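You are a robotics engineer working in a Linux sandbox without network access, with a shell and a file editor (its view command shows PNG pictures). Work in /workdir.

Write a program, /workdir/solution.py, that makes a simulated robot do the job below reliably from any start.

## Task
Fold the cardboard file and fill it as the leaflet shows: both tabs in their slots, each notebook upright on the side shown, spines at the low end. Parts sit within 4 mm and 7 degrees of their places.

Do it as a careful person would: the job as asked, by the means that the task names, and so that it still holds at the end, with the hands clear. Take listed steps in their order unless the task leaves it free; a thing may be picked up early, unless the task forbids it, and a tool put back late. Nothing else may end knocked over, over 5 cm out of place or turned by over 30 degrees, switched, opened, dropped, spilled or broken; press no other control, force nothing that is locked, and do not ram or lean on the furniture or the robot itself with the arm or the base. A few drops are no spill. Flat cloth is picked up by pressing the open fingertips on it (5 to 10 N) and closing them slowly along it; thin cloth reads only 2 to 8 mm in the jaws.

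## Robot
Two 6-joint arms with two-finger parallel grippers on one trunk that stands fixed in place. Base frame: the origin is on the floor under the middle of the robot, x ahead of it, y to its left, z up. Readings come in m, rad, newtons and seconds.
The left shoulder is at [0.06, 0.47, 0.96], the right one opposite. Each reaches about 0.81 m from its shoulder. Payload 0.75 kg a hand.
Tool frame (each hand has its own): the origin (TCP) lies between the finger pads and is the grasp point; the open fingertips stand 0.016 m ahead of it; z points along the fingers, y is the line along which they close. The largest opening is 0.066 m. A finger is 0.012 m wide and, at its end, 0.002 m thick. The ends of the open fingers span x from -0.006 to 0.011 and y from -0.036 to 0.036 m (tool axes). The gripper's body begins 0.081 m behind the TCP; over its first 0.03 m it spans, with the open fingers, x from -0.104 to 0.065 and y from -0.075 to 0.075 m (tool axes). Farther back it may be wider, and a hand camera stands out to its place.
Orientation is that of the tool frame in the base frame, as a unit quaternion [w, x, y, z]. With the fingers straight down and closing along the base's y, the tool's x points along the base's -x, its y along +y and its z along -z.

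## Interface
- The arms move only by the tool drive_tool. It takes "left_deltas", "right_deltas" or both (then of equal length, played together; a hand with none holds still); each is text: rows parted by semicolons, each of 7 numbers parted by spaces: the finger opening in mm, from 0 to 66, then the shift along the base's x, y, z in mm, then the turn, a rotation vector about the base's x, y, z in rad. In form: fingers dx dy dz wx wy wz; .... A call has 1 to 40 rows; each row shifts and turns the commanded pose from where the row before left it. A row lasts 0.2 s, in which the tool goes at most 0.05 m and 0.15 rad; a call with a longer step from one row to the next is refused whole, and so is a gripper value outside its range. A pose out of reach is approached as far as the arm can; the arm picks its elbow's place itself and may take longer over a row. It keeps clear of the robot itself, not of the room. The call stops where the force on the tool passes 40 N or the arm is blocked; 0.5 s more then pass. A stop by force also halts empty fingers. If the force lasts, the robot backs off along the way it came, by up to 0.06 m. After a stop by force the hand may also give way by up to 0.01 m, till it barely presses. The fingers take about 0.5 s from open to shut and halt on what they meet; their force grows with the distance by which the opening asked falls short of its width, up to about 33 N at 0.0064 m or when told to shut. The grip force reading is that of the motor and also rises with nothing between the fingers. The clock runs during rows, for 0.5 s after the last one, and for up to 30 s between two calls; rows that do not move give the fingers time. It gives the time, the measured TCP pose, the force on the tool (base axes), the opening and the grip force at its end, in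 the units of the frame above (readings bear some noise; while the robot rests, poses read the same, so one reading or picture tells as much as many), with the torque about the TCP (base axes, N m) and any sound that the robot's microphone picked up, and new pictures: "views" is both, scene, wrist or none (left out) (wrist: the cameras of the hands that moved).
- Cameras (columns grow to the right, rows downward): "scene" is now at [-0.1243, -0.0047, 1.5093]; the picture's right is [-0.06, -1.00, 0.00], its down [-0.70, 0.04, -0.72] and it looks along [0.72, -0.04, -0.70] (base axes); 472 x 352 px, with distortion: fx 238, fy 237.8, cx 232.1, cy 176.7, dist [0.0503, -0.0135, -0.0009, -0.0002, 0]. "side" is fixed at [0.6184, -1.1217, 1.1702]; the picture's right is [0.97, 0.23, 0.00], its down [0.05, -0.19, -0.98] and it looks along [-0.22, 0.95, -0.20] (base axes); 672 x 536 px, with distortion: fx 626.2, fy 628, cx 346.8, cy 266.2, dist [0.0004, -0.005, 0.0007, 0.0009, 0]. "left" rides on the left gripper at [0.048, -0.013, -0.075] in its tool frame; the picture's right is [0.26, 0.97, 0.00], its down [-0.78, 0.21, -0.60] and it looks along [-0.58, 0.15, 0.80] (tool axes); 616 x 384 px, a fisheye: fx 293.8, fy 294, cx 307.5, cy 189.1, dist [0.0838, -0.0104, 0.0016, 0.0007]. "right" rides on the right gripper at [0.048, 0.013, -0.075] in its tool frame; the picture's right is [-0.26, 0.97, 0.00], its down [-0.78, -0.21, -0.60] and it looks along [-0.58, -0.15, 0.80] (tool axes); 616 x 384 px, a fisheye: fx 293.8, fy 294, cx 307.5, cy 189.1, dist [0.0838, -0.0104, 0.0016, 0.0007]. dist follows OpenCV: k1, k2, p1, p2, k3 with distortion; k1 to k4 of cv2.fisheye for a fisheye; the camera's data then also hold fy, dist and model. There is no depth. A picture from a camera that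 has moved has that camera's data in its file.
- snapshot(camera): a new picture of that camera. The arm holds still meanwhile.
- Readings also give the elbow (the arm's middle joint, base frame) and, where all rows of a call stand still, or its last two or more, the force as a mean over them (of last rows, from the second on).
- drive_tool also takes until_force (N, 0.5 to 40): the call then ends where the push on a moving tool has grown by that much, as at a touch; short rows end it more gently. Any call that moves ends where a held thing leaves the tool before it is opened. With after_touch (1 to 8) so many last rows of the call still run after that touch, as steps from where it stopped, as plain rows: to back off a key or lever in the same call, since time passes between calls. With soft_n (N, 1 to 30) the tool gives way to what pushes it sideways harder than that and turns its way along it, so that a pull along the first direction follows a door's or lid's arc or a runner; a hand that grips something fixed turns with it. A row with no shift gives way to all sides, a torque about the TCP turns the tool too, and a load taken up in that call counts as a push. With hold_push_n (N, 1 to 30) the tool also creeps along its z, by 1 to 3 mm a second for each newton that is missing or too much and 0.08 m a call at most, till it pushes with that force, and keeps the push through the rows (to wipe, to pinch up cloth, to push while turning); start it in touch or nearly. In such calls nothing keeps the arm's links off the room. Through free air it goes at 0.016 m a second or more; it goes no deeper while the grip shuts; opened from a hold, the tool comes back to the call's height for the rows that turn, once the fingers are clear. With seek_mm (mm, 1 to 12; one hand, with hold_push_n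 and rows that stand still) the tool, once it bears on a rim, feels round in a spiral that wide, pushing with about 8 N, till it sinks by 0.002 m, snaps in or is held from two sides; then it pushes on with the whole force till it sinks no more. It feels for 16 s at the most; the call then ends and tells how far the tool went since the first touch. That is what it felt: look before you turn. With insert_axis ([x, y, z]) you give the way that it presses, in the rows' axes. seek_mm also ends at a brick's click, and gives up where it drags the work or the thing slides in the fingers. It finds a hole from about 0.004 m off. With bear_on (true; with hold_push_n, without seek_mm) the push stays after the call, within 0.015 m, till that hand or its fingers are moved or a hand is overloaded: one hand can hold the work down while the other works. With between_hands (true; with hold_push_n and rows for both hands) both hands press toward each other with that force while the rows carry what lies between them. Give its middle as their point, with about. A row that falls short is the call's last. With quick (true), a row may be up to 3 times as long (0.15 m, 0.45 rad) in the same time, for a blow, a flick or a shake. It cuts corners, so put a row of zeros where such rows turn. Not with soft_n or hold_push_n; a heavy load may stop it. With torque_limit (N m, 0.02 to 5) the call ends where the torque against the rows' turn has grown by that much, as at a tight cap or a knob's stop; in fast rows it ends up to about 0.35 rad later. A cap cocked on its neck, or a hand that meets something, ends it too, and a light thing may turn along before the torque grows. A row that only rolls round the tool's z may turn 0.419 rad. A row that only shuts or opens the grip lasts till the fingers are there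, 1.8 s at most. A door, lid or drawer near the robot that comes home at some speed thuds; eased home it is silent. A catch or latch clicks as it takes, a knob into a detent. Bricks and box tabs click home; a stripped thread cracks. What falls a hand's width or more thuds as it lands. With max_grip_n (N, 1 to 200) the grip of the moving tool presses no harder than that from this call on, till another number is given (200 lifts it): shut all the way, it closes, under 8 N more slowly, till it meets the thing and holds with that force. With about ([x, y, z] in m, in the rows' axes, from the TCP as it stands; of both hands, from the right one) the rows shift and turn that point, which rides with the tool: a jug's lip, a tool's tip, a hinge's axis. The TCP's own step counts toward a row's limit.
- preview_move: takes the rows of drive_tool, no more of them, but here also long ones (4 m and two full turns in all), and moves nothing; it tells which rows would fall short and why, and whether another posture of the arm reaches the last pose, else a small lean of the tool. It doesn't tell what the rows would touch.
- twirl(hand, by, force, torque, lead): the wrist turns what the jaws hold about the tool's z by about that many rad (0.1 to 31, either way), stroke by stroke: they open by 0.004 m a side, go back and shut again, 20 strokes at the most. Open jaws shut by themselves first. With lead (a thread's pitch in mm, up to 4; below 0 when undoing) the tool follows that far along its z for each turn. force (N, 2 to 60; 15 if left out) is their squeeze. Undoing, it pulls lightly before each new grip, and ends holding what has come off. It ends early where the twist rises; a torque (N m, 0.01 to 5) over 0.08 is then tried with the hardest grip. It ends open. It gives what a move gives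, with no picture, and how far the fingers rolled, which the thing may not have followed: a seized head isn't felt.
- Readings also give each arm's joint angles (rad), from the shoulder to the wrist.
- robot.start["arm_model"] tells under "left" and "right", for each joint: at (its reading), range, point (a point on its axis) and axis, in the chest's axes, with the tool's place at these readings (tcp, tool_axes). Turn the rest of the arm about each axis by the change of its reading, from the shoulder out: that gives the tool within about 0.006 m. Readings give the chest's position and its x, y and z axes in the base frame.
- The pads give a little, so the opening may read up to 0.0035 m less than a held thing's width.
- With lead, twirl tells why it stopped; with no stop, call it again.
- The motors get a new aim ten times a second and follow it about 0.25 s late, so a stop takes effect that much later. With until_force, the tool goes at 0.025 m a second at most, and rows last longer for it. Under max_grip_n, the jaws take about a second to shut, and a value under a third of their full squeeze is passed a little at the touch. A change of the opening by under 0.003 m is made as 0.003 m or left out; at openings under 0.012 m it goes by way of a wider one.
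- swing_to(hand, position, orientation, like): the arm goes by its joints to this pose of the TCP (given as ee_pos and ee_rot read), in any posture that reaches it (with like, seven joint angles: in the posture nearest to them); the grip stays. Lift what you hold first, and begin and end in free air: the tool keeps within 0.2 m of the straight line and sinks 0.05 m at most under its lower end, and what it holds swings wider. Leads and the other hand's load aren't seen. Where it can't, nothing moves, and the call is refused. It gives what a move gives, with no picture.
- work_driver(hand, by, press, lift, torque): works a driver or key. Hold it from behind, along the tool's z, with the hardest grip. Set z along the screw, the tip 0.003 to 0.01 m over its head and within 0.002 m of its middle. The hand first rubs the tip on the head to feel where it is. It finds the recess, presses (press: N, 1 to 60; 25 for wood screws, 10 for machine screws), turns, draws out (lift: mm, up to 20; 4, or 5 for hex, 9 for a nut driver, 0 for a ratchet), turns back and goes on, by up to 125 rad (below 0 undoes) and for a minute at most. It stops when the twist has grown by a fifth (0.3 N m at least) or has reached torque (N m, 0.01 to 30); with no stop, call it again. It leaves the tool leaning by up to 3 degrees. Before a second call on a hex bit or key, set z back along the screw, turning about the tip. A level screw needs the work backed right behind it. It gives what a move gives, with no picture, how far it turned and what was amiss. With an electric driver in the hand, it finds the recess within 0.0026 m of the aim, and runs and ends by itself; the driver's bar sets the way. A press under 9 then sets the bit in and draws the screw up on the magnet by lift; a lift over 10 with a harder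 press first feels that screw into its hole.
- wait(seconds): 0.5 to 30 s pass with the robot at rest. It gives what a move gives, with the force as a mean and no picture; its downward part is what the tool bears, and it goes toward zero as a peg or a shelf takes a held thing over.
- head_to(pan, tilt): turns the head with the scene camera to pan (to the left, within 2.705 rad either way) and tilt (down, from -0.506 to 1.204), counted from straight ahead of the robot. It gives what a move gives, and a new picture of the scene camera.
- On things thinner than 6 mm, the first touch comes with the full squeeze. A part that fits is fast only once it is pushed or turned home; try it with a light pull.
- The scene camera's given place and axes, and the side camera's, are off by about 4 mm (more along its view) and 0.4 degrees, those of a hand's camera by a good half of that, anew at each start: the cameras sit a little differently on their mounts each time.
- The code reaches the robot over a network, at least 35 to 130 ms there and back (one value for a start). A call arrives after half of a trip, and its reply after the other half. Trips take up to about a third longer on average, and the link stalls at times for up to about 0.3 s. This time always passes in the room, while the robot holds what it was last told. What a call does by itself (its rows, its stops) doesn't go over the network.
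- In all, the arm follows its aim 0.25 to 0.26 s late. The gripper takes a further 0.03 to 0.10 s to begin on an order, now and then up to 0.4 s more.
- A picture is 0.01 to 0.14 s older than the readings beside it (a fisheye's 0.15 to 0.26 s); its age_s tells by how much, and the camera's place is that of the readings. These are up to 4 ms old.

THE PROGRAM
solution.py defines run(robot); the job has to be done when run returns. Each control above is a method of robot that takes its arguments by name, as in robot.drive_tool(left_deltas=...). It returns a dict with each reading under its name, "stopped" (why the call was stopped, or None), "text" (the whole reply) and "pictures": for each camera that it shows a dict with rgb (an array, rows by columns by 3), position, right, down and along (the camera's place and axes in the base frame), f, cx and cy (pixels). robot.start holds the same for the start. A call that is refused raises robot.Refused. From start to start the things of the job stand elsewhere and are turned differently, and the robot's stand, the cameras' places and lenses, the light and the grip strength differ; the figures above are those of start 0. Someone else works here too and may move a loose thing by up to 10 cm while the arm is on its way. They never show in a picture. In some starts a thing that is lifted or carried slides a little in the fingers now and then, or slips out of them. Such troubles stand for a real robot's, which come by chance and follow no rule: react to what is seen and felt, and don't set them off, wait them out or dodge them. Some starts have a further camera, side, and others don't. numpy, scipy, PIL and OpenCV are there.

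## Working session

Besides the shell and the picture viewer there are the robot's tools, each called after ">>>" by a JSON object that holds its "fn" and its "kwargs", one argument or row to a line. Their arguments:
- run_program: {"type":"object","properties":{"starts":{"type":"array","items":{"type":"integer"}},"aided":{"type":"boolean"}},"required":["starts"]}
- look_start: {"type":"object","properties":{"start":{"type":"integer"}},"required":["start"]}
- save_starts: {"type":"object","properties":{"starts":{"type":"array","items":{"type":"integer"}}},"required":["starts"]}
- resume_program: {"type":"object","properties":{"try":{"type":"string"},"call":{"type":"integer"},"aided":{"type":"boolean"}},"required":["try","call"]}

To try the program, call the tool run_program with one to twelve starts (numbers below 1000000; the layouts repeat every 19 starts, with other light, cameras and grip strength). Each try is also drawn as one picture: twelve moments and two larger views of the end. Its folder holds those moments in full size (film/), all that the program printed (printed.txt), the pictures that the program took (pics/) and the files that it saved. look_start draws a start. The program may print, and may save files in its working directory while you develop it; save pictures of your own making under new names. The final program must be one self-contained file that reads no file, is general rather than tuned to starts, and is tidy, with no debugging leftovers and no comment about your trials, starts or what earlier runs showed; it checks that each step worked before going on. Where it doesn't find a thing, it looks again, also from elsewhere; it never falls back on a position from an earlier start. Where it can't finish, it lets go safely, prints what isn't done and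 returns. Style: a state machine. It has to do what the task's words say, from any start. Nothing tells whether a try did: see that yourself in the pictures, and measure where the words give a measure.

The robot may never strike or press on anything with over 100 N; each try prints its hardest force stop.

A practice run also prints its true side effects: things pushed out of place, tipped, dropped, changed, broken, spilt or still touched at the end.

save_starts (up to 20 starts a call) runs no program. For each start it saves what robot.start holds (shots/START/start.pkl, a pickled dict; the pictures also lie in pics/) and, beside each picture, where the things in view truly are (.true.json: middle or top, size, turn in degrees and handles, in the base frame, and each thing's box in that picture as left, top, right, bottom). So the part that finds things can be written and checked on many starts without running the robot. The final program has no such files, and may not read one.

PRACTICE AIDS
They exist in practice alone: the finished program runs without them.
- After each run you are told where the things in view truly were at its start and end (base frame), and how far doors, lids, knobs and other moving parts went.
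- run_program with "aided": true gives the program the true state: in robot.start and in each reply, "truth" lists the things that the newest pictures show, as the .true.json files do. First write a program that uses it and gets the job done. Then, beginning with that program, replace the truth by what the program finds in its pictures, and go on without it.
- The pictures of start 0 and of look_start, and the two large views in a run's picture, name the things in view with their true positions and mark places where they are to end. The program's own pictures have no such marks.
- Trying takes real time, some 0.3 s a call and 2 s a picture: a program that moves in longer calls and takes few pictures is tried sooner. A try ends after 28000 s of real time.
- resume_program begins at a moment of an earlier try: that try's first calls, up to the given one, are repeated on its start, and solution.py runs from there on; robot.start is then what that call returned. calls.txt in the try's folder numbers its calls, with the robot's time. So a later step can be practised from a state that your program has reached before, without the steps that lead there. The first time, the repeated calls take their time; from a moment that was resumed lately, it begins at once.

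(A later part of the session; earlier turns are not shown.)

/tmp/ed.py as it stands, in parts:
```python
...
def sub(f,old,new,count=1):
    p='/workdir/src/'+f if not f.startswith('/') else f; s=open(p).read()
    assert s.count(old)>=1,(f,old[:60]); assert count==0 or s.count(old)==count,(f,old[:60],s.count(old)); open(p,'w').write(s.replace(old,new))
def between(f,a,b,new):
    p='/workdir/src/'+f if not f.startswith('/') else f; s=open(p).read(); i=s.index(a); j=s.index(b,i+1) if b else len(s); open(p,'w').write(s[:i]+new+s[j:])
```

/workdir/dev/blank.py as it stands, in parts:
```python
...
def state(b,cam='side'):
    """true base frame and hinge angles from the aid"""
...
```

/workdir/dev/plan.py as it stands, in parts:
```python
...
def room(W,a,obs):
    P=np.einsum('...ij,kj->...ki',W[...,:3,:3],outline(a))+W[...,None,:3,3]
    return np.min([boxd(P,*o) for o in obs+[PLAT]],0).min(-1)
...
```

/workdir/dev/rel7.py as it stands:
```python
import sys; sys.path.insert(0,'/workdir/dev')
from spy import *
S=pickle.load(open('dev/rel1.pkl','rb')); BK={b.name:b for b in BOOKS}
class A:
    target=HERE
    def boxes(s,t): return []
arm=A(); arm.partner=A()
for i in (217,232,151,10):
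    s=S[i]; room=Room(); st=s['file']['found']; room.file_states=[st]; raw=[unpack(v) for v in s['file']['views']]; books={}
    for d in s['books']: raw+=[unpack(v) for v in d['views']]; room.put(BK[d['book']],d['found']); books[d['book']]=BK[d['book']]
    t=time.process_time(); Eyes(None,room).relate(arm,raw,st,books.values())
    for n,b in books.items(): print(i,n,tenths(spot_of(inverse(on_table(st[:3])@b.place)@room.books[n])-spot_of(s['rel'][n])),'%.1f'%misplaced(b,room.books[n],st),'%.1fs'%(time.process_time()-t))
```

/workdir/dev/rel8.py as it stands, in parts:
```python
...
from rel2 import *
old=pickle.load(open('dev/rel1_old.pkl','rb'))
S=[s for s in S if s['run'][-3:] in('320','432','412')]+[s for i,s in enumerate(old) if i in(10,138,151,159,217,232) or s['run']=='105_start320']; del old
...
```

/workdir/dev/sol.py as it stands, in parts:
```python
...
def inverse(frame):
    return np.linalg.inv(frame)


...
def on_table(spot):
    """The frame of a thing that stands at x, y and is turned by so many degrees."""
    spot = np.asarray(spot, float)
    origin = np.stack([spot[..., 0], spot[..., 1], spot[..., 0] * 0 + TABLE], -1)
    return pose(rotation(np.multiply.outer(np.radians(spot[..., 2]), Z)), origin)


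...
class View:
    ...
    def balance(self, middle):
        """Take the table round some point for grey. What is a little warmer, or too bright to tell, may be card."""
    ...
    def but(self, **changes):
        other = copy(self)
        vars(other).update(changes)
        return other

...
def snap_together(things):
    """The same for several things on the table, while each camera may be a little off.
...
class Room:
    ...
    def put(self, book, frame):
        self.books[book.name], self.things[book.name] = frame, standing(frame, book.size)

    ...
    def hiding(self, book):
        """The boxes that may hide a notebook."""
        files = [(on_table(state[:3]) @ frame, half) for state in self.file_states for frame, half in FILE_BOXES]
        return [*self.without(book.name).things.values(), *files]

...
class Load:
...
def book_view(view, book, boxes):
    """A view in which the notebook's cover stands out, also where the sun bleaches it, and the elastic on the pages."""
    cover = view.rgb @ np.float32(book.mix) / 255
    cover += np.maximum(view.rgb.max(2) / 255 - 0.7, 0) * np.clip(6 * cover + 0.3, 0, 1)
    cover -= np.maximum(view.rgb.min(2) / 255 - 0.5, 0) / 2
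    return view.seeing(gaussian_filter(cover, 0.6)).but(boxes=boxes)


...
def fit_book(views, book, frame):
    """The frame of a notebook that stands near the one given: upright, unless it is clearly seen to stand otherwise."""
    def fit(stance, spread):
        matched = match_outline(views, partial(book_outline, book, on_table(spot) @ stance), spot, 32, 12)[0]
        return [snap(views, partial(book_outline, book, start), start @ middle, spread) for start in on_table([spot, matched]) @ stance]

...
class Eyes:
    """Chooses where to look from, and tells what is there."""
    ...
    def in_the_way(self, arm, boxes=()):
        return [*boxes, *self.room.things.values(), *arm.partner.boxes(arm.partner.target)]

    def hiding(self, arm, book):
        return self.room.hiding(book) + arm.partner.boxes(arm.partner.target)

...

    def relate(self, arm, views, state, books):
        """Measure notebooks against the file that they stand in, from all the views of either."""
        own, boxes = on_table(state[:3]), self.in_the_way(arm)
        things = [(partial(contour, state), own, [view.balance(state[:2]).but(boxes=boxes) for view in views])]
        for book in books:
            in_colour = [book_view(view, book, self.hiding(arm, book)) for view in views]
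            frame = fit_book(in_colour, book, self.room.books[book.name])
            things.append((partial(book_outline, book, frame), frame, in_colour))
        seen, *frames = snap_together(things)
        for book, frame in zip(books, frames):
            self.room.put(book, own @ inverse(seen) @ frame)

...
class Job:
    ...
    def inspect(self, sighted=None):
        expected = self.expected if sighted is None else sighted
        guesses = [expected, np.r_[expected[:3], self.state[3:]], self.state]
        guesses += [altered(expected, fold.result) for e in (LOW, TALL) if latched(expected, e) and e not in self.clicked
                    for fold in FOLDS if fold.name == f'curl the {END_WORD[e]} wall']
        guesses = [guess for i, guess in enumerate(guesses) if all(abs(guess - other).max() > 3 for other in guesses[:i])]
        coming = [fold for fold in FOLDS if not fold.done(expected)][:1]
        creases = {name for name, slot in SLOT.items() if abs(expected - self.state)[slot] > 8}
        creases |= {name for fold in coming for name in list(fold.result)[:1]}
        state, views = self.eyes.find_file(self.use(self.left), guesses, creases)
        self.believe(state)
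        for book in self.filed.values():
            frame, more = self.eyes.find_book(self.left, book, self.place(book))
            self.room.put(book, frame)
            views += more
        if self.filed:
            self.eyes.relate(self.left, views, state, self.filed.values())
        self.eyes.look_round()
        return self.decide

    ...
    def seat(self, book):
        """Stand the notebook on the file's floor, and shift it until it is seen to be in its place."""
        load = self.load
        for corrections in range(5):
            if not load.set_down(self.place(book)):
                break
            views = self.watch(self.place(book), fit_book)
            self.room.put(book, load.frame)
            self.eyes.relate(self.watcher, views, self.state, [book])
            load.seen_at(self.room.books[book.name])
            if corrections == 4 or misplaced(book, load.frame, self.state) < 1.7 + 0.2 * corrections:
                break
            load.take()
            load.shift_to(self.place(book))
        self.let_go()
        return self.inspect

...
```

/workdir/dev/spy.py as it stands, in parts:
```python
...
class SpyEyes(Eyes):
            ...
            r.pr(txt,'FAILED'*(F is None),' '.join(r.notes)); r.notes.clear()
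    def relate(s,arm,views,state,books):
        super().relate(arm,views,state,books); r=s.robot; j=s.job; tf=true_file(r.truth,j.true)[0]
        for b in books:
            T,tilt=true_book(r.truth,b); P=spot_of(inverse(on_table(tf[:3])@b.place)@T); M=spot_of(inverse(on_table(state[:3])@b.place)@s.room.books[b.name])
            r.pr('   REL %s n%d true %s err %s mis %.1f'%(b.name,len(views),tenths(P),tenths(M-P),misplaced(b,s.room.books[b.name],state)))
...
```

```bash
cd /workdir && cat > dev/edit.py <<'EOF'
from ed import *
between('75_eyes','    def relate(',None,'''    def relate(self, arm, views, state, book):
        """Measure a notebook against the file that it stands in, from all the views of either."""
        own, frame = on_table(state[:3]), self.room.books[book.name]
        card = partial(contour, state), own, [view.balance(state[:2]).but(boxes=self.in_the_way(arm)) for view in views]
        in_colour = [book_view(view, book, self.hiding(arm, book)) for view in views]
        starts = frame, fit_book(in_colour, book, frame), own @ book.place
        fits = [snap_together([card, (partial(book_outline, book, start), start, in_colour)]) for start in starts]
        seen, frame = max(fits, key=lambda fit: fit[1])[0]
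        self.room.put(book, own @ inverse(seen) @ frame)
''')
sub('80_job','''        if self.filed:
            self.eyes.relate(self.left, views, state, self.filed.values())
''','''        for book in self.filed.values():
            self.eyes.relate(self.left, views, state, book)
''')
sub('80_job','self.eyes.relate(self.watcher, views, self.state, [book])','self.eyes.relate(self.watcher, views, self.state, book)')
P='/workdir/dev/spy.py'
sub(P,'''    def relate(s,arm,views,state,books):
        super().relate(arm,views,state,books);''','''    def relate(s,arm,views,state,book):
        books=[book]; super().relate(arm,views,state,book);''')
sub('/workdir/dev/rel7.py','Eyes(None,room).relate(arm,raw,st,books.values())','[Eyes(None,room).relate(arm,raw,st,b) for b in books.values()]')
sub('/workdir/dev/rel7.py','dev/rel1.pkl','dev/rel1_old.pkl')
EOF
python3 dev/edit.py && python3 dev/build.py && python3 dev/rel7.py && diff dev/final_106.py dev/sol.py | grep -c '^[<>]'; grep -n "def decide" -A28 src/80_job.py; cp dev/wrapper.py solution.py
```

```text
217 orange 1.0,0.1,-0.1 1.4 9.5s
217 green 0.7,0.4,-0.3 0.8 9.5s
232 orange 0.4,-0.6,-0.4 1.7 5.3s
151 orange 0.7,-0.7,-0.2 0.5 4.7s
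151 green -0.1,1.0,0.1 1.7 4.7s
10 orange 0.2,2.0,1.1 0.8 1.3s
124
76:    def decide(self):
77-        unloads = self.tries['unload']
78-        if len(self.filed) == 2 and unloads < 2 and not self.in_place(BOOKS[0], 3.2 + 0.3 * unloads):
79-            return partial(self.unload, BOOKS[1])
80-        steps = [fold for fold in FOLDS if not fold.done(self.state) and not self.filed]
81-        steps += [book for book in list(self.filed.values())[-1:]
82-                  if self.shifts < 4 and not self.in_place(book, 2.6 + 0.2 * self.shifts)]
83-        steps += [book for book in BOOKS if book.name not in self.filed]
84-        if not steps or self.tries[steps[0].name] >= self.MOST_TRIES:
85-            return self.finish
86-        step = steps[0]
87-        if step is BOOKS[0] and not self.filed and not self.located:
88-            return self.locate
89-        failures = [spot for name, spot in self.folded_at if name == step.name]
90-        stuck = sum(spot_distance(self.state[:3], spot) < 40 for spot in failures) > 1
91-        movable = self.slides < 4 and not self.filed
92-        if movable and (stuck or self.planner.best_ease(step, self.state, self.state[None, :3])[0] < EASY - 0.03):
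93-            coming = [later for later in steps[:4] if later is not BOOKS[1]]
94-            found = self.planner.relocation(coming, self.state, failures if stuck else [])
95-            if found:
96-                return partial(self.slide, *found)
97-        self.slides = 0
98-        self.tries[step.name] += 1
99-        return partial(self.fold if isinstance(step, Fold) else self.adjust if step.name in self.filed else self.fetch, step)
100-
101-    def slide(self, arm, script):
102-        self.slides += 1
103-        self.expected = np.r_[spot_of(on_table(self.state[:3]) @ script.carried[-1]), self.state[3:]]
104-        self.perform(arm, script)
```

>>> {"fn": "run_program", "kwargs": {
  "starts": [418,437,456,419,420,421,422,423,431,426],
  "aided": true
}}

```text
start 418: the program ran to its end; ended at 1574 s after 850 calls; force stops 0; side effects: none; picture: runs/108_start418/film.png
truly, at the start (base frame, m): cardboard file middle [0.372, 0.171, 0.741], turned -71.0 degrees; orange notebook middle [0.638, -0.188, 0.842], turned 75.0 degrees; green notebook middle [0.708, -0.207, 0.855], turned 75.0 degrees; cardboard file first side middle [0.298, 0.133, 0.741], turned to -0.0 degrees (shut 90.0, open 0.0); cardboard file first side tall ear middle [0.322, 0.04, 0.741], turned to 0.0 degrees (shut 90.0, open 0.0); cardboard file first side low ear middle [0.281, 0.253, 0.741], turned to 0.0 degrees (shut 90.0, open 0.0); cardboard file low outer wall middle [0.33, 0.291, 0.741], turned to 0.0 degrees (shut 90.0, open 0.0); cardboard file tall outer wall middle [0.423, 0.022, 0.741], turned to 0.0 degrees (shut 90.0, open 0.0); cardboard file second side middle [0.452, 0.187, 0.741], turned to -0.0 degrees (shut 90.0, open 0.0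); cardboard file low wall top middle [0.32, 0.321, 0.741], turned to -0.0 degrees (shut 90.0, open 0.0); cardboard file second side low ear middle [0.392, 0.291, 0.741], turned to 0.0 degrees (shut 90.0, open 0.0); cardboard file low inner wall middle [0.309, 0.351, 0.741], turned to -0.0 degrees (shut 90.0, open 0.0); cardboard file second side tall ear middle [0.492, 0.099, 0.741], turned to 0.0 degrees (shut 90.0, open 0.0); cardboard file tall wall top middle [0.444, -0.039, 0.741], turned to -0.0 degrees (shut 90.0, open 0.0)
truly, at the end (base frame, m): cardboard file middle [0.399, 0.081, 0.741], turned 69.0 degrees; orange notebook middle [0.414, 0.076, 0.835], turned 69.0 degrees; green notebook middle [0.385, 0.086, 0.848], turned 69.0 degrees; file leaflet middle [0.635, 0.355, 0.873], turned -46.0 degrees; cardboard file tall wall top middle [0.433, 0.169, 0.862], turned to 94.9 degrees (shut 90.0, open 0.0); blue cloth middle [0.459, 0.672, 0.761], its own corners [[0.413, 0.766, 0.741], [0.438, 0.656, 0.741], [0.512, 0.544, 0.741], [0.497, 0.773, 0.744]], 24% lying open; cardboard file tall outer wall middle [0.434, 0.172, 0.802], turned to 89.8 degrees (shut 90.0, open 0.0); cardboard file second side tall ear middle [0.417, 0.175, 0.8], turned to 89.0 degrees (shut 90.0, open 0.0); cardboard file tall inner wall middle [0.432, 0.166, 0.803], turned to 84.7 degrees (shut 90.0, open 0.0); cardboard file first side tall ear middle [0.449, 0.163, 0.8], turned to 89.0 degrees (shut 90.0, open 0.0)
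truly, parts that move: cardboard file first side turns from 90 (shut) to 0 (open) degrees: -0 at the start, -0 to 121.8 on the way, 90.6 at the end; cardboard file first side tall ear turns from 90 (shut) to 0 (open) degrees: 0 at the start, -0.5 to 111.7 on the way, 89 at the end; cardboard file first side low ear turns from 90 (shut) to 0 (open) degrees: 0 at the start, 0 to 118 on the way, 89 at the end; cardboard file low outer wall turns from 90 (shut) to 0 (open) degrees: 0 at the start, -1.7 to 96.1 on the way, 89.5 at the end; cardboard file tall outer wall turns from 90 (shut) to 0 (open) degrees: 0 at the start, -1.2 to 90.2 on the way, 89.8 at the end; cardboard file second side turns from 90 (shut) to 0 (open) degrees: -0 at the start, -0 to 123.5 on the way, 90.6 at the end; cardboard file low wall top turns from 90 (shut) to 0 (open) degrees: -0 at the start, -0.7 to 130.4 on the way, 84.6 at the end; cardboard file second side low ear turns from 90 (shut) to 0 (open) degrees: 0 at the start, 0 to 117.5 on the way, 89 at the end
The file is folded and filled.

start 437: the program ran to its end; ended at 1796 s after 962 calls; force stops 0; side effects: none; picture: runs/108_start437/film.png
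truly, at the start (base frame, m): cardboard file middle [0.372, 0.171, 0.741], turned -71.0 degrees; orange notebook middle [0.638, -0.188, 0.842], turned 75.0 degrees; green notebook middle [0.708, -0.207, 0.855], turned 75.0 degrees; cardboard file first side middle [0.298, 0.133, 0.741], turned to -0.0 degrees (shut 90.0, open 0.0); cardboard file first side tall ear middle [0.322, 0.04, 0.741], turned to 0.0 degrees (shut 90.0, open 0.0); cardboard file tall outer wall middle [0.423, 0.022, 0.741], turned to 0.0 degrees (shut 90.0, open 0.0); cardboard file first side low ear middle [0.281, 0.253, 0.741], turned to 0.0 degrees (shut 90.0, open 0.0); cardboard file second side middle [0.452, 0.187, 0.741], turned to -0.0 degrees (shut 90.0, open 0.0); cardboard file tall wall top middle [0.444, -0.039, 0.741], turned to -0.0 degrees (shut 90.0, open 0.0); cardboard file low outer wall middle [0.33, 0.291, 0.741], turned to 0.0 degrees (shut 90.0, open 0.0); cardboard file second side tall ear middle [0.492, 0.099, 0.741], turned to 0.0 degrees (shut 90.0, open 0.0); cardboard file second side low ear middle [0.392, 0.291, 0.741], turned to 0.0 degrees (shut 90.0, open 0.0); cardboard file low wall top middle [0.32, 0.321, 0.741], turned to -0.0 degrees (shut 90.0, open 0.0); cardboard file tall inner wall middle [0.465, -0.098, 0.741], turned to -0.0 degrees (shut 90.0, open 0.0); cardboard file low inner wall middle [0.309, 0.351, 0.741], turned to -0.0 degrees (shut 90.0, open 0.0)
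truly, at the end (base frame, m): cardboard file middle [0.396, 0.078, 0.741], turned 69.0 degrees; orange notebook middle [0.409, 0.072, 0.835], turned 69.0 degrees; green notebook middle [0.384, 0.083, 0.848], turned 69.0 degrees; file leaflet middle [0.635, 0.355, 0.873], turned -46.0 degrees; cardboard file tall wall top middle [0.431, 0.165, 0.862], turned to 94.9 degrees (shut 90.0, open 0.0); blue cloth middle [0.459, 0.672, 0.761], its own corners [[0.413, 0.766, 0.741], [0.438, 0.656, 0.741], [0.512, 0.544, 0.741], [0.497, 0.773, 0.744]], 24% lying open; cardboard file tall outer wall middle [0.432, 0.168, 0.802], turned to 89.8 degrees (shut 90.0, open 0.0); cardboard file second side tall ear middle [0.414, 0.172, 0.8], turned to 89.0 degrees (shut 90.0, open 0.0); cardboard file tall inner wall middle [0.429, 0.162, 0.803], turned to 84.7 degrees (shut 90.0, open 0.0); cardboard file first side tall ear middle [0.448, 0.158, 0.8], turned to 89.0 degrees (shut 90.0, open 0.0)
truly, parts that move: cardboard file first side turns from 90 (shut) to 0 (open) degrees: -0 at the start, -0 to 122 on the way, 89.2 at the end; cardboard file first side tall ear turns from 90 (shut) to 0 (open) degrees: 0 at the start, 0 to 117.7 on the way, 89 at the end; cardboard file tall outer wall turns from 90 (shut) to 0 (open) degrees: 0 at the start, -1 to 90.1 on the way, 89.8 at the end; cardboard file first side low ear turns from 90 (shut) to 0 (open) degrees: 0 at the start, 0 to 119.4 on the way, 89 at the end; cardboard file second side turns from 90 (shut) to 0 (open) degrees: -0 at the start, -0 to 124.5 on the way, 90.2 at the end; cardboard file tall wall top turns from 90 (shut) to 0 (open) degrees: -0 at the start, -0.3 to 157.7 on the way, 94.9 at the end; cardboard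 file low outer wall turns from 90 (shut) to 0 (open) degrees: 0 at the start, -3.3 to 97.5 on the way, 89.5 at the end; cardboard file second side tall ear turns from 90 (shut) to 0 (open) degrees: 0 at the start, 0 to 112.6 on the way, 89 at the end
Trouble: what the hand came for does not look as it did
The file is folded and filled.

start 456: the program ran to its end; ended at 2027 s after 1061 calls; force stops 0; side effects: none; picture: runs/108_start456/film.png
truly, at the start (base frame, m): cardboard file middle [0.372, 0.171, 0.741], turned -71.0 degrees; orange notebook middle [0.638, -0.188, 0.842], turned 75.0 degrees; green notebook middle [0.708, -0.207, 0.855], turned 75.0 degrees; cardboard file first side middle [0.298, 0.133, 0.741], turned to -0.0 degrees (shut 90.0, open 0.0); cardboard file first side tall ear middle [0.322, 0.04, 0.741], turned to 0.0 degrees (shut 90.0, open 0.0); cardboard file first side low ear middle [0.281, 0.253, 0.741], turned to 0.0 degrees (shut 90.0, open 0.0); cardboard file tall outer wall middle [0.423, 0.022, 0.741], turned to 0.0 degrees (shut 90.0, open 0.0); cardboard file second side middle [0.452, 0.187, 0.741], turned to -0.0 degrees (shut 90.0, open 0.0); cardboard file low outer wall middle [0.33, 0.291, 0.741], turned to 0.0 degrees (shut 90.0, open 0.0); cardboard file tall wall top middle [0.444, -0.039, 0.741], turned to -0.0 degrees (shut 90.0, open 0.0); cardboard file second side tall ear middle [0.492, 0.099, 0.741], turned to 0.0 degrees (shut 90.0, open 0.0); cardboard file second side low ear middle [0.392, 0.291, 0.741], turned to 0.0 degrees (shut 90.0, open 0.0); cardboard file low wall top middle [0.32, 0.321, 0.741], turned to -0.0 degrees (shut 90.0, open 0.0); cardboard file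 low inner wall middle [0.309, 0.351, 0.741], turned to -0.0 degrees (shut 90.0, open 0.0); cardboard file tall inner wall middle [0.465, -0.098, 0.741], turned to -0.0 degrees (shut 90.0, open 0.0)
truly, at the end (base frame, m): cardboard file middle [0.382, 0.014, 0.741], turned 71.0 degrees; orange notebook middle [0.394, 0.011, 0.835], turned 71.0 degrees; green notebook middle [0.369, 0.019, 0.848], turned 71.0 degrees; file leaflet middle [0.635, 0.355, 0.873], turned -46.0 degrees; blue cloth middle [0.459, 0.672, 0.761], its own corners [[0.413, 0.766, 0.741], [0.438, 0.656, 0.741], [0.512, 0.544, 0.741], [0.497, 0.773, 0.744]], 24% lying open; cardboard file tall wall top middle [0.413, 0.103, 0.862], turned to 94.8 degrees (shut 90.0, open 0.0)
truly, parts that move: cardboard file first side turns from 90 (shut) to 0 (open) degrees: -0 at the start, -0 to 122.3 on the way, 90.6 at the end; cardboard file first side tall ear turns from 90 (shut) to 0 (open) degrees: 0 at the start, -0.9 to 112.3 on the way, 89 at the end; cardboard file first side low ear turns from 90 (shut) to 0 (open) degrees: 0 at the start, 0 to 117.1 on the way, 89 at the end; cardboard file tall outer wall turns from 90 (shut) to 0 (open) degrees: 0 at the start, -1.1 to 89.8 on the way, 89.8 at the end; cardboard file second side turns from 90 (shut) to 0 (open) degrees: -0 at the start, -0 to 124 on the way, 90.1 at the end; cardboard file low outer wall turns from 90 (shut) to 0 (open) degrees: 0 at the start, -1.8 to 97 on the way, 89.5 at the end; cardboard file tall wall top turns from 90 (shut) to 0 (open) degrees: -0 at the start, -0.8 to 156.7 on the way, 94.8 at the end; cardboard file second side tall ear turns from 90 (shut) to 0 (open) degrees: 0 at the start, 0 to 113.1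 on the way, 89 at the end
Trouble: the green notebook does not go into the file
The file is folded and filled.

start 419: the program ran to its end; ended at 2049 s after 1180 calls; force stops 0; side effects: none; picture: runs/108_start419/film.png
truly, at the start (base frame, m): cardboard file middle [0.35, 0.13, 0.741], turned -70.0 degrees; orange notebook middle [0.678, -0.124, 0.842], turned 15.0 degrees; green notebook middle [0.696, -0.194, 0.855], turned 15.0 degrees; cardboard file first side middle [0.277, 0.091, 0.741], turned to -0.0 degrees (shut 90.0, open 0.0); cardboard file second side middle [0.43, 0.148, 0.741], turned to -0.0 degrees (shut 90.0, open 0.0); cardboard file first side tall ear middle [0.303, -0.002, 0.741], turned to 0.0 degrees (shut 90.0, open 0.0); cardboard file first side low ear middle [0.257, 0.21, 0.741], turned to 0.0 degrees (shut 90.0, open 0.0); cardboard file tall outer wall middle [0.405, -0.018, 0.741], turned to 0.0 degrees (shut 90.0, open 0.0); cardboard file second side tall ear middle [0.471, 0.061, 0.741], turned to 0.0 degrees (shut 90.0, open 0.0); cardboard file low outer wall middle [0.305, 0.249, 0.741], turned to 0.0 degrees (shut 90.0, open 0.0); cardboard file second side low ear middle [0.367, 0.251, 0.741], turned to 0.0 degrees (shut 90.0, open 0.0); cardboard file low wall top middle [0.294, 0.279, 0.741], turned to -0.0 degrees (shut 90.0, open 0.0); cardboard file tall wall top middle [0.427, -0.078, 0.741], turned to -0.0 degrees (shut 90.0, open 0.0); cardboard file low inner wall middle [0.283, 0.309, 0.741], turned to -0.0 degrees (shut 90.0, open 0.0); cardboard file tall inner wall middle [0.449, -0.136, 0.741], turned to -0.0 degrees (shut 90.0, open 0.0); file leaflet middle [0.626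, 0.277, 0.873], turned -44.0 degrees
truly, at the end (base frame, m): cardboard file middle [0.363, -0.003, 0.741], turned -2.0 degrees; orange notebook middle [0.36, -0.015, 0.835], turned -2.0 degrees; green notebook middle [0.362, 0.014, 0.848], turned -1.0 degrees; blue cloth middle [0.424, 0.637, 0.761], its own corners [[0.378, 0.73, 0.741], [0.402, 0.62, 0.741], [0.477, 0.508, 0.741], [0.462, 0.737, 0.744]], 24% lying open; file leaflet middle [0.626, 0.277, 0.873], turned -44.0 degrees
truly, parts that move: cardboard file first side turns from 90 (shut) to 0 (open) degrees: -0 at the start, -0 to 121.4 on the way, 89.3 at the end; cardboard file second side turns from 90 (shut) to 0 (open) degrees: -0 at the start, -0 to 121.9 on the way, 88.8 at the end; cardboard file first side tall ear turns from 90 (shut) to 0 (open) degrees: 0 at the start, -0.6 to 116.9 on the way, 89 at the end; cardboard file first side low ear turns from 90 (shut) to 0 (open) degrees: 0 at the start, 0 to 119.3 on the way, 89 at the end; cardboard file tall outer wall turns from 90 (shut) to 0 (open) degrees: 0 at the start, -1.3 to 89.8 on the way, 89.7 at the end; cardboard file second side tall ear turns from 90 (shut) to 0 (open) degrees: 0 at the start, -0.2 to 113.6 on the way, 89 at the end; cardboard file low outer wall turns from 90 (shut) to 0 (open) degrees: 0 at the start, -3.6 to 97.2 on the way, 89.4 at the end; cardboard file second side low ear turns from 90 (shut) to 0 (open) degrees: 0 at the start, 0 to 115.3 on the way, 89 at the end
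The file is folded and filled.

start 420: the program ran to its end; ended at 1565 s after 823 calls; force stops 0; side effects: none; picture: runs/108_start420/film.png
truly, at the start (base frame, m): cardboard file middle [0.435, 0.309, 0.741], turned -102.0 degrees; orange notebook middle [0.467, -0.107, 0.842], turned 20.0 degrees; green notebook middle [0.492, -0.174, 0.855], turned 20.0 degrees; blue plug middle [0.482, -0.579, 0.746], turned 0.0 degrees; cardboard file first side tall ear middle [0.325, 0.223, 0.741], turned to 0.0 degrees (shut 90.0, open 0.0); cardboard file tall outer wall middle [0.402, 0.155, 0.741], turned to 0.0 degrees (shut 90.0, open 0.0); cardboard file first side middle [0.353, 0.315, 0.741], turned to -0.0 degrees (shut 90.0, open 0.0); cardboard file tall wall top middle [0.389, 0.092, 0.741], turned to -0.0 degrees (shut 90.0, open 0.0); cardboard file second side tall ear middle [0.501, 0.185, 0.741], turned to 0.0 degrees (shut 90.0, open 0.0); green plug middle [0.58, -0.577, 0.746], turned 0.0 degrees; cardboard file second side middle [0.513, 0.281, 0.741], turned to -0.0 degrees (shut 90.0, open 0.0); cardboard file tall inner wall middle [0.376, 0.031, 0.741], turned to -0.0 degrees (shut 90.0, open 0.0); green plug middle [0.632, -0.585, 0.746], turned 0.0 degrees; cardboard file first side low ear middle [0.4, 0.426, 0.741], turned to 0.0 degrees (shut 90.0, open 0.0); cardboard file low outer wall middle [0.461, 0.433, 0.741], turned to 0.0 degrees (shut 90.0, open 0.0); cardboard file second side low ear middle [0.515, 0.402, 0.741], turned to 0.0 degrees (shut 90.0, open 0.0)
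truly, at the end (base frame, m): cardboard file middle [0.28, 0.023, 0.741], turned 90.0 degrees; orange notebook middle [0.296, 0.023, 0.835], turned 90.0 degrees; green notebook middle [0.266, 0.022, 0.848], turned 90.0 degrees; blue plug middle [0.482, -0.579, 0.746], turned 0.0 degrees; green plug middle [0.58, -0.577, 0.746], turned 0.0 degrees; green plug middle [0.632, -0.585, 0.746], turned 0.0 degrees
truly, parts that move: cardboard file first side tall ear turns from 90 (shut) to 0 (open) degrees: 0 at the start, -0.6 to 119.1 on the way, 89.1 at the end; cardboard file tall outer wall turns from 90 (shut) to 0 (open) degrees: 0 at the start, -1.2 to 90.7 on the way, 89.8 at the end; cardboard file first side turns from 90 (shut) to 0 (open) degrees: -0 at the start, -0 to 121.2 on the way, 90.1 at the end; cardboard file tall wall top turns from 90 (shut) to 0 (open) degrees: -0 at the start, -0.2 to 156.8 on the way, 85.7 at the end; cardboard file second side tall ear turns from 90 (shut) to 0 (open) degrees: 0 at the start, 0 to 112 on the way, 89 at the end; cardboard file second side turns from 90 (shut) to 0 (open) degrees: -0 at the start, -0.1 to 124.7 on the way, 90.6 at the end; cardboard file tall inner wall turns from 90 (shut) to 0 (open) degrees: -0 at the start, -0.2 to 107.2 on the way, 94 at the end; cardboard file first side low ear turns from 90 (shut) to 0 (open) degrees: 0 at the start, 0 to 120.3 on the way, 89 at the end
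The file is folded and filled.

start 421: the program ran to its end; ended at 1626 s after 875 calls; force stops 0; side effects: none; picture: runs/108_start421/film.png
truly, at the start (base frame, m): cardboard file middle [0.37, 0.34, 0.741], turned -88.0 degrees; orange notebook middle [0.361, -0.11, 0.842], turned 34.0 degrees; green notebook middle [0.401, -0.169, 0.855], turned 34.0 degrees; notebook rack middle [0.381, -0.14, 0.775], turned -56.0 degrees; cardboard file first side tall ear middle [0.283, 0.23, 0.741], turned to 0.0 degrees (shut 90.0, open 0.0); cardboard file tall outer wall middle [0.375, 0.182, 0.741], turned to 0.0 degrees (shut 90.0, open 0.0); cardboard file tall inner wall middle [0.378, 0.055, 0.741], turned to -0.0 degrees (shut 90.0, open 0.0); cardboard file first side middle [0.289, 0.326, 0.741], turned to -0.0 degrees (shut 90.0, open 0.0); cardboard file second side tall ear middle [0.463, 0.235, 0.741], turned to 0.0 degrees (shut 90.0, open 0.0); cardboard file tall wall top middle [0.376, 0.118, 0.741], turned to -0.0 degrees (shut 90.0, open 0.0); cardboard file second side middle [0.452, 0.331, 0.741], turned to -0.0 degrees (shut 90.0, open 0.0); cardboard file first side low ear middle [0.308, 0.445, 0.741], turned to 0.0 degrees (shut 90.0, open 0.0); file leaflet middle [0.64, 0.282, 0.873], turned -72.0 degrees; cardboard file second side low ear middle [0.425, 0.449, 0.741], turned to 0.0 degrees (shut 90.0, open 0.0); cardboard file low outer wall middle [0.366, 0.466, 0.741], turned to 0.0 degrees (shut 90.0, open 0.0); cardboard file low wall top middle [0.365, 0.498, 0.741], turned to -0.0 degrees (shut 90.0, open 0.0)
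truly, at the end (base frame, m): cardboard file middle [0.269, 0.015, 0.741], turned 110.0 degrees; orange notebook middle [0.285, 0.02, 0.835], turned 111.0 degrees; green notebook middle [0.257, 0.01, 0.848], turned 111.0 degrees; blue plug middle [0.432, -0.529, 0.746], turned 0.0 degrees; green plug middle [0.53, -0.527, 0.746], turned 0.0 degrees; file leaflet middle [0.641, 0.282, 0.873], turned -72.0 degrees; green plug middle [0.582, -0.535, 0.746], turned 0.0 degrees
truly, parts that move: cardboard file first side tall ear turns from 90 (shut) to 0 (open) degrees: 0 at the start, -1.1 to 117.8 on the way, 89 at the end; cardboard file tall outer wall turns from 90 (shut) to 0 (open) degrees: 0 at the start, -0.9 to 90.8 on the way, 89.8 at the end; cardboard file tall inner wall turns from 90 (shut) to 0 (open) degrees: -0 at the start, -0.1 to 98.3 on the way, 91.1 at the end; cardboard file first side turns from 90 (shut) to 0 (open) degrees: -0 at the start, -0 to 121.9 on the way, 90.6 at the end; cardboard file second side tall ear turns from 90 (shut) to 0 (open) degrees: 0 at the start, 0 to 118.8 on the way, 89 at the end; cardboard file tall wall top turns from 90 (shut) to 0 (open) degrees: -0 at the start, -0.2 to 156.9 on the way, 88.6 at the end; cardboard file second side turns from 90 (shut) to 0 (open) degrees: -0 at the start, -0 to 123.4 on the way, 90.6 at the end; cardboard file first side low ear turns from 90 (shut) to 0 (open) degrees: 0 at the start, 0 to 120.4 on the way, 89 at the end
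The file is folded and filled.

start 422: the program ran to its end; ended at 1775 s after 967 calls; force stops 0; side effects: none; picture: runs/108_start422/film.png
truly, at the start (base frame, m): cardboard file middle [0.415, 0.301, 0.741], turned -108.0 degrees; orange notebook middle [0.38, -0.111, 0.842], turned -25.0 degrees; green notebook middle [0.349, -0.176, 0.855], turned -25.0 degrees; notebook rack middle [0.364, -0.143, 0.775], turned -115.0 degrees; cardboard file tall inner wall middle [0.325, 0.031, 0.741], turned to -0.0 degrees (shut 90.0, open 0.0); cardboard file second side middle [0.489, 0.264, 0.741], turned to -0.0 degrees (shut 90.0, open 0.0); cardboard file first side middle [0.334, 0.316, 0.741], turned to -0.0 degrees (shut 90.0, open 0.0); cardboard file second side low ear middle [0.505, 0.384, 0.741], turned to 0.0 degrees (shut 90.0, open 0.0); cardboard file low outer wall middle [0.455, 0.421, 0.741], turned to 0.0 degrees (shut 90.0, open 0.0); cardboard file first side low ear middle [0.394, 0.421, 0.741], turned to 0.0 degrees (shut 90.0, open 0.0); cardboard file tall wall top middle [0.345, 0.091, 0.741], turned to -0.0 degrees (shut 90.0, open 0.0); cardboard file second side tall ear middle [0.466, 0.17, 0.741], turned to 0.0 degrees (shut 90.0, open 0.0); cardboard file low wall top middle [0.466, 0.452, 0.741], turned to -0.0 degrees (shut 90.0, open 0.0); cardboard file first side tall ear middle [0.296, 0.227, 0.741], turned to 0.0 degrees (shut 90.0, open 0.0); cardboard file tall outer wall middle [0.365, 0.151, 0.741], turned to 0.0 degrees (shut 90.0, open 0.0); cardboard file low inner wall middle [0.476, 0.482, 0.741], turned to -0.0 degrees (shut 90.0, open 0.0)
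truly, at the end (base frame, m): cardboard file middle [0.275, 0.043, 0.741], turned 70.0 degrees; orange notebook middle [0.29, 0.038, 0.835], turned 71.0 degrees; green notebook middle [0.263, 0.048, 0.848], turned 70.0 degrees; blue plug middle [0.482, -0.579, 0.746], turned 0.0 degrees; green plug middle [0.58, -0.577, 0.746], turned 0.0 degrees; green plug middle [0.632, -0.585, 0.746], turned 0.0 degrees; cardboard file tall wall top middle [0.306, 0.132, 0.862], turned to 91.8 degrees (shut 90.0, open 0.0)
truly, parts that move: cardboard file tall inner wall turns from 90 (shut) to 0 (open) degrees: -0 at the start, -0.1 to 109.5 on the way, 87.9 at the end; cardboard file second side turns from 90 (shut) to 0 (open) degrees: -0 at the start, -0 to 121.3 on the way, 90.6 at the end; cardboard file first side turns from 90 (shut) to 0 (open) degrees: -0 at the start, -0 to 118.2 on the way, 89.1 at the end; cardboard file second side low ear turns from 90 (shut) to 0 (open) degrees: 0 at the start, 0 to 117.4 on the way, 89 at the end; cardboard file low outer wall turns from 90 (shut) to 0 (open) degrees: 0 at the start, -3.8 to 99.8 on the way, 89.5 at the end; cardboard file first side low ear turns from 90 (shut) to 0 (open) degrees: 0 at the start, 0 to 120.9 on the way, 89 at the end; cardboard file tall wall top turns from 90 (shut) to 0 (open) degrees: -0 at the start, -0.1 to 156.7 on the way, 91.8 at the end; cardboard file second side tall ear turns from 90 (shut) to 0 (open) degrees: 0 at the start, 0 to 111.7 on the way, 89 at the end
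The file is folded and filled.

start 423: the program ran to its end; ended at 1636 s after 874 calls; force stops 0; side effects: none; picture: runs/108_start423/film.png
truly, at the start (base frame, m): cardboard file middle [0.419, 0.108, 0.741], turned -96.0 degrees; orange notebook middle [0.377, -0.295, 0.842], turned -5.0 degrees; green notebook middle [0.371, -0.367, 0.855], turned -5.0 degrees; notebook rack middle [0.374, -0.331, 0.775], turned -95.0 degrees; cardboard file first side tall ear middle [0.319, 0.01, 0.741], turned to 0.0 degrees (shut 90.0, open 0.0); cardboard file first side middle [0.337, 0.104, 0.741], turned to -0.0 degrees (shut 90.0, open 0.0); cardboard file tall inner wall middle [0.391, -0.175, 0.741], turned to -0.0 degrees (shut 90.0, open 0.0); cardboard file tall outer wall middle [0.403, -0.049, 0.741], turned to 0.0 degrees (shut 90.0, open 0.0); cardboard file tall wall top middle [0.397, -0.113, 0.741], turned to -0.0 degrees (shut 90.0, open 0.0); cardboard file first side low ear middle [0.372, 0.22, 0.741], turned to 0.0 degrees (shut 90.0, open 0.0); cardboard file second side tall ear middle [0.498, -0.008, 0.741], turned to 0.0 degrees (shut 90.0, open 0.0); cardboard file second side middle [0.499, 0.088, 0.741], turned to -0.0 degrees (shut 90.0, open 0.0); cardboard file low outer wall middle [0.432, 0.234, 0.741], turned to 0.0 degrees (shut 90.0, open 0.0); cardboard file second side low ear middle [0.488, 0.209, 0.741], turned to 0.0 degrees (shut 90.0, open 0.0); cardboard file low wall top middle [0.435, 0.266, 0.741], turned to -0.0 degrees (shut 90.0, open 0.0); cardboard file low inner wall middle [0.438, 0.297, 0.741], turned to -0.0 degrees (shut 90.0, open 0.0)
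truly, at the end (base frame, m): cardboard file middle [0.31, -0.063, 0.741], turned 139.0 degrees; orange notebook middle [0.321, -0.052, 0.835], turned 140.0 degrees; green notebook middle [0.302, -0.074, 0.848], turned 139.0 degrees; notebook rack middle [0.374, -0.331, 0.775], turned -95.0 degrees
truly, parts that move: cardboard file first side tall ear turns from 90 (shut) to 0 (open) degrees: 0 at the start, -4 to 118.7 on the way, 89.1 at the end; cardboard file first side turns from 90 (shut) to 0 (open) degrees: -0 at the start, -0 to 122.7 on the way, 90.6 at the end; cardboard file tall inner wall turns from 90 (shut) to 0 (open) degrees: -0 at the start, -0.1 to 99.8 on the way, 87.1 at the end; cardboard file tall outer wall turns from 90 (shut) to 0 (open) degrees: 0 at the start, -0.9 to 90.3 on the way, 89.8 at the end; cardboard file tall wall top turns from 90 (shut) to 0 (open) degrees: -0 at the start, -0.1 to 156.7 on the way, 92.6 at the end; cardboard file first side low ear turns from 90 (shut) to 0 (open) degrees: 0 at the start, 0 to 120.8 on the way, 89 at the end; cardboard file second side tall ear turns from 90 (shut) to 0 (open) degrees: 0 at the start, 0 to 118.7 on the way, 89 at the end; cardboard file second side turns from 90 (shut) to 0 (open) degrees: -0 at the start, -0 to 124.5 on the way, 90.6 at the end
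The file is folded and filled.

start 431: the program ran to its end; ended at 2203 s after 1173 calls; force stops 1, the hardest at 43 N; side effects: none; picture: runs/108_start431/film.png
truly, at the start (base frame, m): cardboard file middle [0.403, 0.194, 0.741], turned -73.0 degrees; orange notebook middle [0.687, -0.124, 0.842], turned 24.0 degrees; green notebook middle [0.716, -0.19, 0.855], turned 24.0 degrees; cardboard file first side middle [0.328, 0.159, 0.741], turned to -0.0 degrees (shut 90.0, open 0.0); cardboard file first side tall ear middle [0.348, 0.065, 0.741], turned to 0.0 degrees (shut 90.0, open 0.0); cardboard file tall outer wall middle [0.449, 0.043, 0.741], turned to 0.0 degrees (shut 90.0, open 0.0); cardboard file first side low ear middle [0.316, 0.279, 0.741], turned to 0.0 degrees (shut 90.0, open 0.0); cardboard file second side middle [0.484, 0.206, 0.741], turned to -0.0 degrees (shut 90.0, open 0.0); cardboard file low outer wall middle [0.366, 0.315, 0.741], turned to 0.0 degrees (shut 90.0, open 0.0); cardboard file second side tall ear middle [0.52, 0.117, 0.741], turned to 0.0 degrees (shut 90.0, open 0.0); cardboard file tall wall top middle [0.467, -0.019, 0.741], turned to -0.0 degrees (shut 90.0, open 0.0); cardboard file second side low ear middle [0.428, 0.313, 0.741], turned to 0.0 degrees (shut 90.0, open 0.0); cardboard file low wall top middle [0.357, 0.346, 0.741], turned to -0.0 degrees (shut 90.0, open 0.0); cardboard file low inner wall middle [0.348, 0.376, 0.741], turned to -0.0 degrees (shut 90.0, open 0.0); cardboard file tall inner wall middle [0.485, -0.078, 0.741], turned to -0.0 degrees (shut 90.0, open 0.0); file leaflet middle [0.689, 0.343, 0.873], turned -49.0 degrees
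truly, at the end (base frame, m): cardboard file middle [0.401, 0.021, 0.741], turned 7.0 degrees; orange notebook middle [0.401, 0.01, 0.835], turned 7.0 degrees; green notebook middle [0.399, 0.035, 0.848], turned 8.0 degrees; file leaflet middle [0.689, 0.343, 0.873], turned -49.0 degrees; blue cloth middle [0.459, 0.672, 0.761], its own corners [[0.413, 0.766, 0.741], [0.438, 0.656, 0.741], [0.512, 0.544, 0.741], [0.497, 0.773, 0.744]], 24% lying open
truly, parts that move: cardboard file first side turns from 90 (shut) to 0 (open) degrees: -0 at the start, -0 to 122.6 on the way, 90.5 at the end; cardboard file first side tall ear turns from 90 (shut) to 0 (open) degrees: 0 at the start, 0 to 118.4 on the way, 89 at the end; cardboard file tall outer wall turns from 90 (shut) to 0 (open) degrees: 0 at the start, -1.1 to 90.8 on the way, 89.8 at the end; cardboard file first side low ear turns from 90 (shut) to 0 (open) degrees: 0 at the start, 0 to 117.5 on the way, 89 at the end; cardboard file second side turns from 90 (shut) to 0 (open) degrees: -0 at the start, -0 to 123.3 on the way, 89.7 at the end; cardboard file low outer wall turns from 90 (shut) to 0 (open) degrees: 0 at the start, -1.7 to 97.2 on the way, 89.5 at the end; cardboard file second side tall ear turns from 90 (shut) to 0 (open) degrees: 0 at the start, -3.1 to 111 on the way, 89 at the end; cardboard file tall wall top turns from 90 (shut) to 0 (open) degrees: -0 at the start, -0.1 to 156.9 on the way, 83.9 at the end
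The file is folded and filled.

start 426: the program ran to its end; ended at 1806 s after 991 calls; force stops 0; side effects: none; picture: runs/108_start426/film.png
truly, at the start (base frame, m): cardboard file middle [0.306, 0.155, 0.741], turned -50.0 degrees; orange notebook middle [0.618, -0.105, 0.842], turned 55.0 degrees; green notebook middle [0.676, -0.147, 0.855], turned 55.0 degrees; file leaflet middle [0.599, 0.359, 0.873], turned -54.0 degrees; cardboard file second side middle [0.376, 0.199, 0.741], turned to -0.0 degrees (shut 90.0, open 0.0); cardboard file second side tall ear middle [0.444, 0.131, 0.741], turned to 0.0 degrees (shut 90.0, open 0.0); cardboard file second side low ear middle [0.282, 0.275, 0.741], turned to 0.0 degrees (shut 90.0, open 0.0); cardboard file low outer wall middle [0.225, 0.252, 0.741], turned to 0.0 degrees (shut 90.0, open 0.0); cardboard file tall outer wall middle [0.408, 0.034, 0.741], turned to 0.0 degrees (shut 90.0, open 0.0); cardboard file low wall top middle [0.204, 0.277, 0.741], turned to -0.0 degrees (shut 90.0, open 0.0); cardboard file first side middle [0.251, 0.094, 0.741], turned to -0.0 degrees (shut 90.0, open 0.0); cardboard file first side tall ear middle [0.306, 0.015, 0.741], turned to 0.0 degrees (shut 90.0, open 0.0); cardboard file first side low ear middle [0.193, 0.2, 0.741], turned to 0.0 degrees (shut 90.0, open 0.0); cardboard file tall wall top middle [0.449, -0.015, 0.741], turned to -0.0 degrees (shut 90.0, open 0.0); cardboard file tall inner wall middle [0.489, -0.063, 0.741], turned to -0.0 degrees (shut 90.0, open 0.0); cardboard file low inner wall middle [0.184, 0.301, 0.741], turned to -0.0 degrees (shut 90.0, open 0.0)
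truly, at the end (base frame, m): cardboard file middle [0.336, -0.007, 0.741], turned -1.0 degrees; orange notebook middle [0.335, -0.021, 0.835], turned -2.0 degrees; green notebook middle [0.335, 0.008, 0.848], turned -1.0 degrees; file leaflet middle [0.601, 0.359, 0.873], turned -54.0 degrees; blue cloth middle [0.389, 0.672, 0.761], its own corners [[0.342, 0.766, 0.741], [0.367, 0.656, 0.741], [0.441, 0.544, 0.741], [0.426, 0.773, 0.744]], 24% lying open
truly, parts that move: cardboard file second side turns from 90 (shut) to 0 (open) degrees: -0 at the start, -0 to 123.3 on the way, 90.1 at the end; cardboard file second side tall ear turns from 90 (shut) to 0 (open) degrees: 0 at the start, 0 to 114.8 on the way, 89 at the end; cardboard file second side low ear turns from 90 (shut) to 0 (open) degrees: 0 at the start, 0 to 119.8 on the way, 89 at the end; cardboard file low outer wall turns from 90 (shut) to 0 (open) degrees: 0 at the start, -2.5 to 96.2 on the way, 89.5 at the end; cardboard file tall outer wall turns from 90 (shut) to 0 (open) degrees: 0 at the start, -1 to 90.1 on the way, 89.8 at the end; cardboard file low wall top turns from 90 (shut) to 0 (open) degrees: -0 at the start, -0.8 to 129.1 on the way, 82.3 at the end; cardboard file first side turns from 90 (shut) to 0 (open) degrees: -0 at the start, -0 to 122.4 on the way, 90.6 at the end; cardboard file first side tall ear turns from 90 (shut) to 0 (open) degrees: 0 at the start, 0 to 117.4 on the way, 89 at the end
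The file is folded and filled.
```

```bash
cd /workdir; md5sum solution.py dev/sol.py dev/final_106.py; grep REL runs/108_start419/out.txt | tail -20; echo; grep REL runs/108_start431/out.txt | tail -20
```

```text
2e1db62d5060c5d96f20a38bb62ffaf4  solution.py
9f27e78a60e937800398e2b604458f85  dev/sol.py
e096a60a4eef3daa4577108dff45168e  dev/final_106.py
   REL orange n4 true -0.3,4.4,0.6 err 0.1,-0.7,-0.9 mis 3.8
   REL orange n4 true 0.7,0.4,-0.4 err 0.9,-0.3,0.1 mis 1.7
   REL orange n4 true 0.7,0.4,-0.4 err 1.0,0.1,0.5 mis 1.8
   REL green n4 true -1.6,1.3,1.2 err -0.2,-0.5,-1.2 mis 1.9
   REL green n4 true -9.4,1.2,1.7 err 0.1,-1.4,-0.3 mis 9.3
   REL green n5 true -5.3,2.2,0.6 err 0.5,-1.1,0.0 mis 5.0
   REL green n4 true -0.2,-0.7,0.6 err -0.1,-0.9,0.5 mis 1.5
   REL orange n6 true -13.4,1.4,1.6 err 0.5,-1.7,-0.5 mis 12.9
   REL green n6 true -0.2,-0.7,0.6 err 0.1,-1.2,0.1 mis 1.9
   REL orange n4 true -12.6,3.3,-0.3 err 0.4,-0.6,-0.4 mis 12.5
   REL orange n5 true -2.2,2.0,-0.4 err 1.1,-1.5,0.2 mis 1.3
   REL orange n5 true -2.2,2.0,-0.4 err -0.0,-1.2,0.4 mis 2.3
   REL green n4 true -1.0,2.5,0.6 err 0.6,-1.3,-0.4 mis 1.3
   REL orange n7 true -2.2,2.0,-0.4 err -0.5,-1.5,0.7 mis 2.7
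   REL green n7 true -1.0,2.5,0.6 err -0.4,-1.2,0.4 mis 2.0

   REL orange n4 true -2.0,1.7,-0.6 err 0.8,-0.1,0.6 mis 2.0
   REL orange n4 true -0.1,1.4,-0.6 err 0.9,0.3,0.2 mis 1.8
   REL orange n4 true -0.1,1.4,-0.6 err 0.5,0.6,0.2 mis 2.1
   REL orange n6 true -13.8,0.3,0.9 err 0.5,-1.9,0.2 mis 13.4
   REL green n6 true 1.0,-2.0,0.9 err -0.4,-0.8,0.0 mis 2.9
   REL orange n4 true -1.6,3.4,0.5 err -1.1,-1.7,-0.6 mis 3.2
   REL orange n6 true -1.6,4.0,-0.4 err 0.4,0.5,0.4 mis 4.6
   REL orange n4 true -1.9,1.2,0.6 err 0.1,-1.4,-0.2 mis 1.8
   REL orange n4 true -1.9,1.2,0.6 err 0.9,-2.4,0.1 mis 1.6
   REL orange n6 true -1.9,1.2,0.6 err 0.9,-1.7,-0.4 mis 1.1
   REL green n6 true 6.7,-0.1,-0.4 err 0.3,-1.4,0.2 mis 7.2
   REL green n4 true -1.0,2.9,-0.4 err 0.6,-0.9,0.6 mis 2.0
   REL green n5 true 0.6,-0.4,-0.4 err 0.5,-1.4,0.1 mis 2.1
   REL green n4 true -1.4,-0.1,0.6 err 1.0,-2.0,-0.2 mis 2.1
   REL green n5 true -0.4,-0.2,0.6 err 0.4,-0.6,-0.2 mis 0.8
   REL orange n6 true -1.7,3.2,-0.4 err -0.0,-1.2,-0.3 mis 2.7
   REL green n6 true -0.4,-0.2,0.6 err 0.6,-0.8,-0.4 mis 1.0
```

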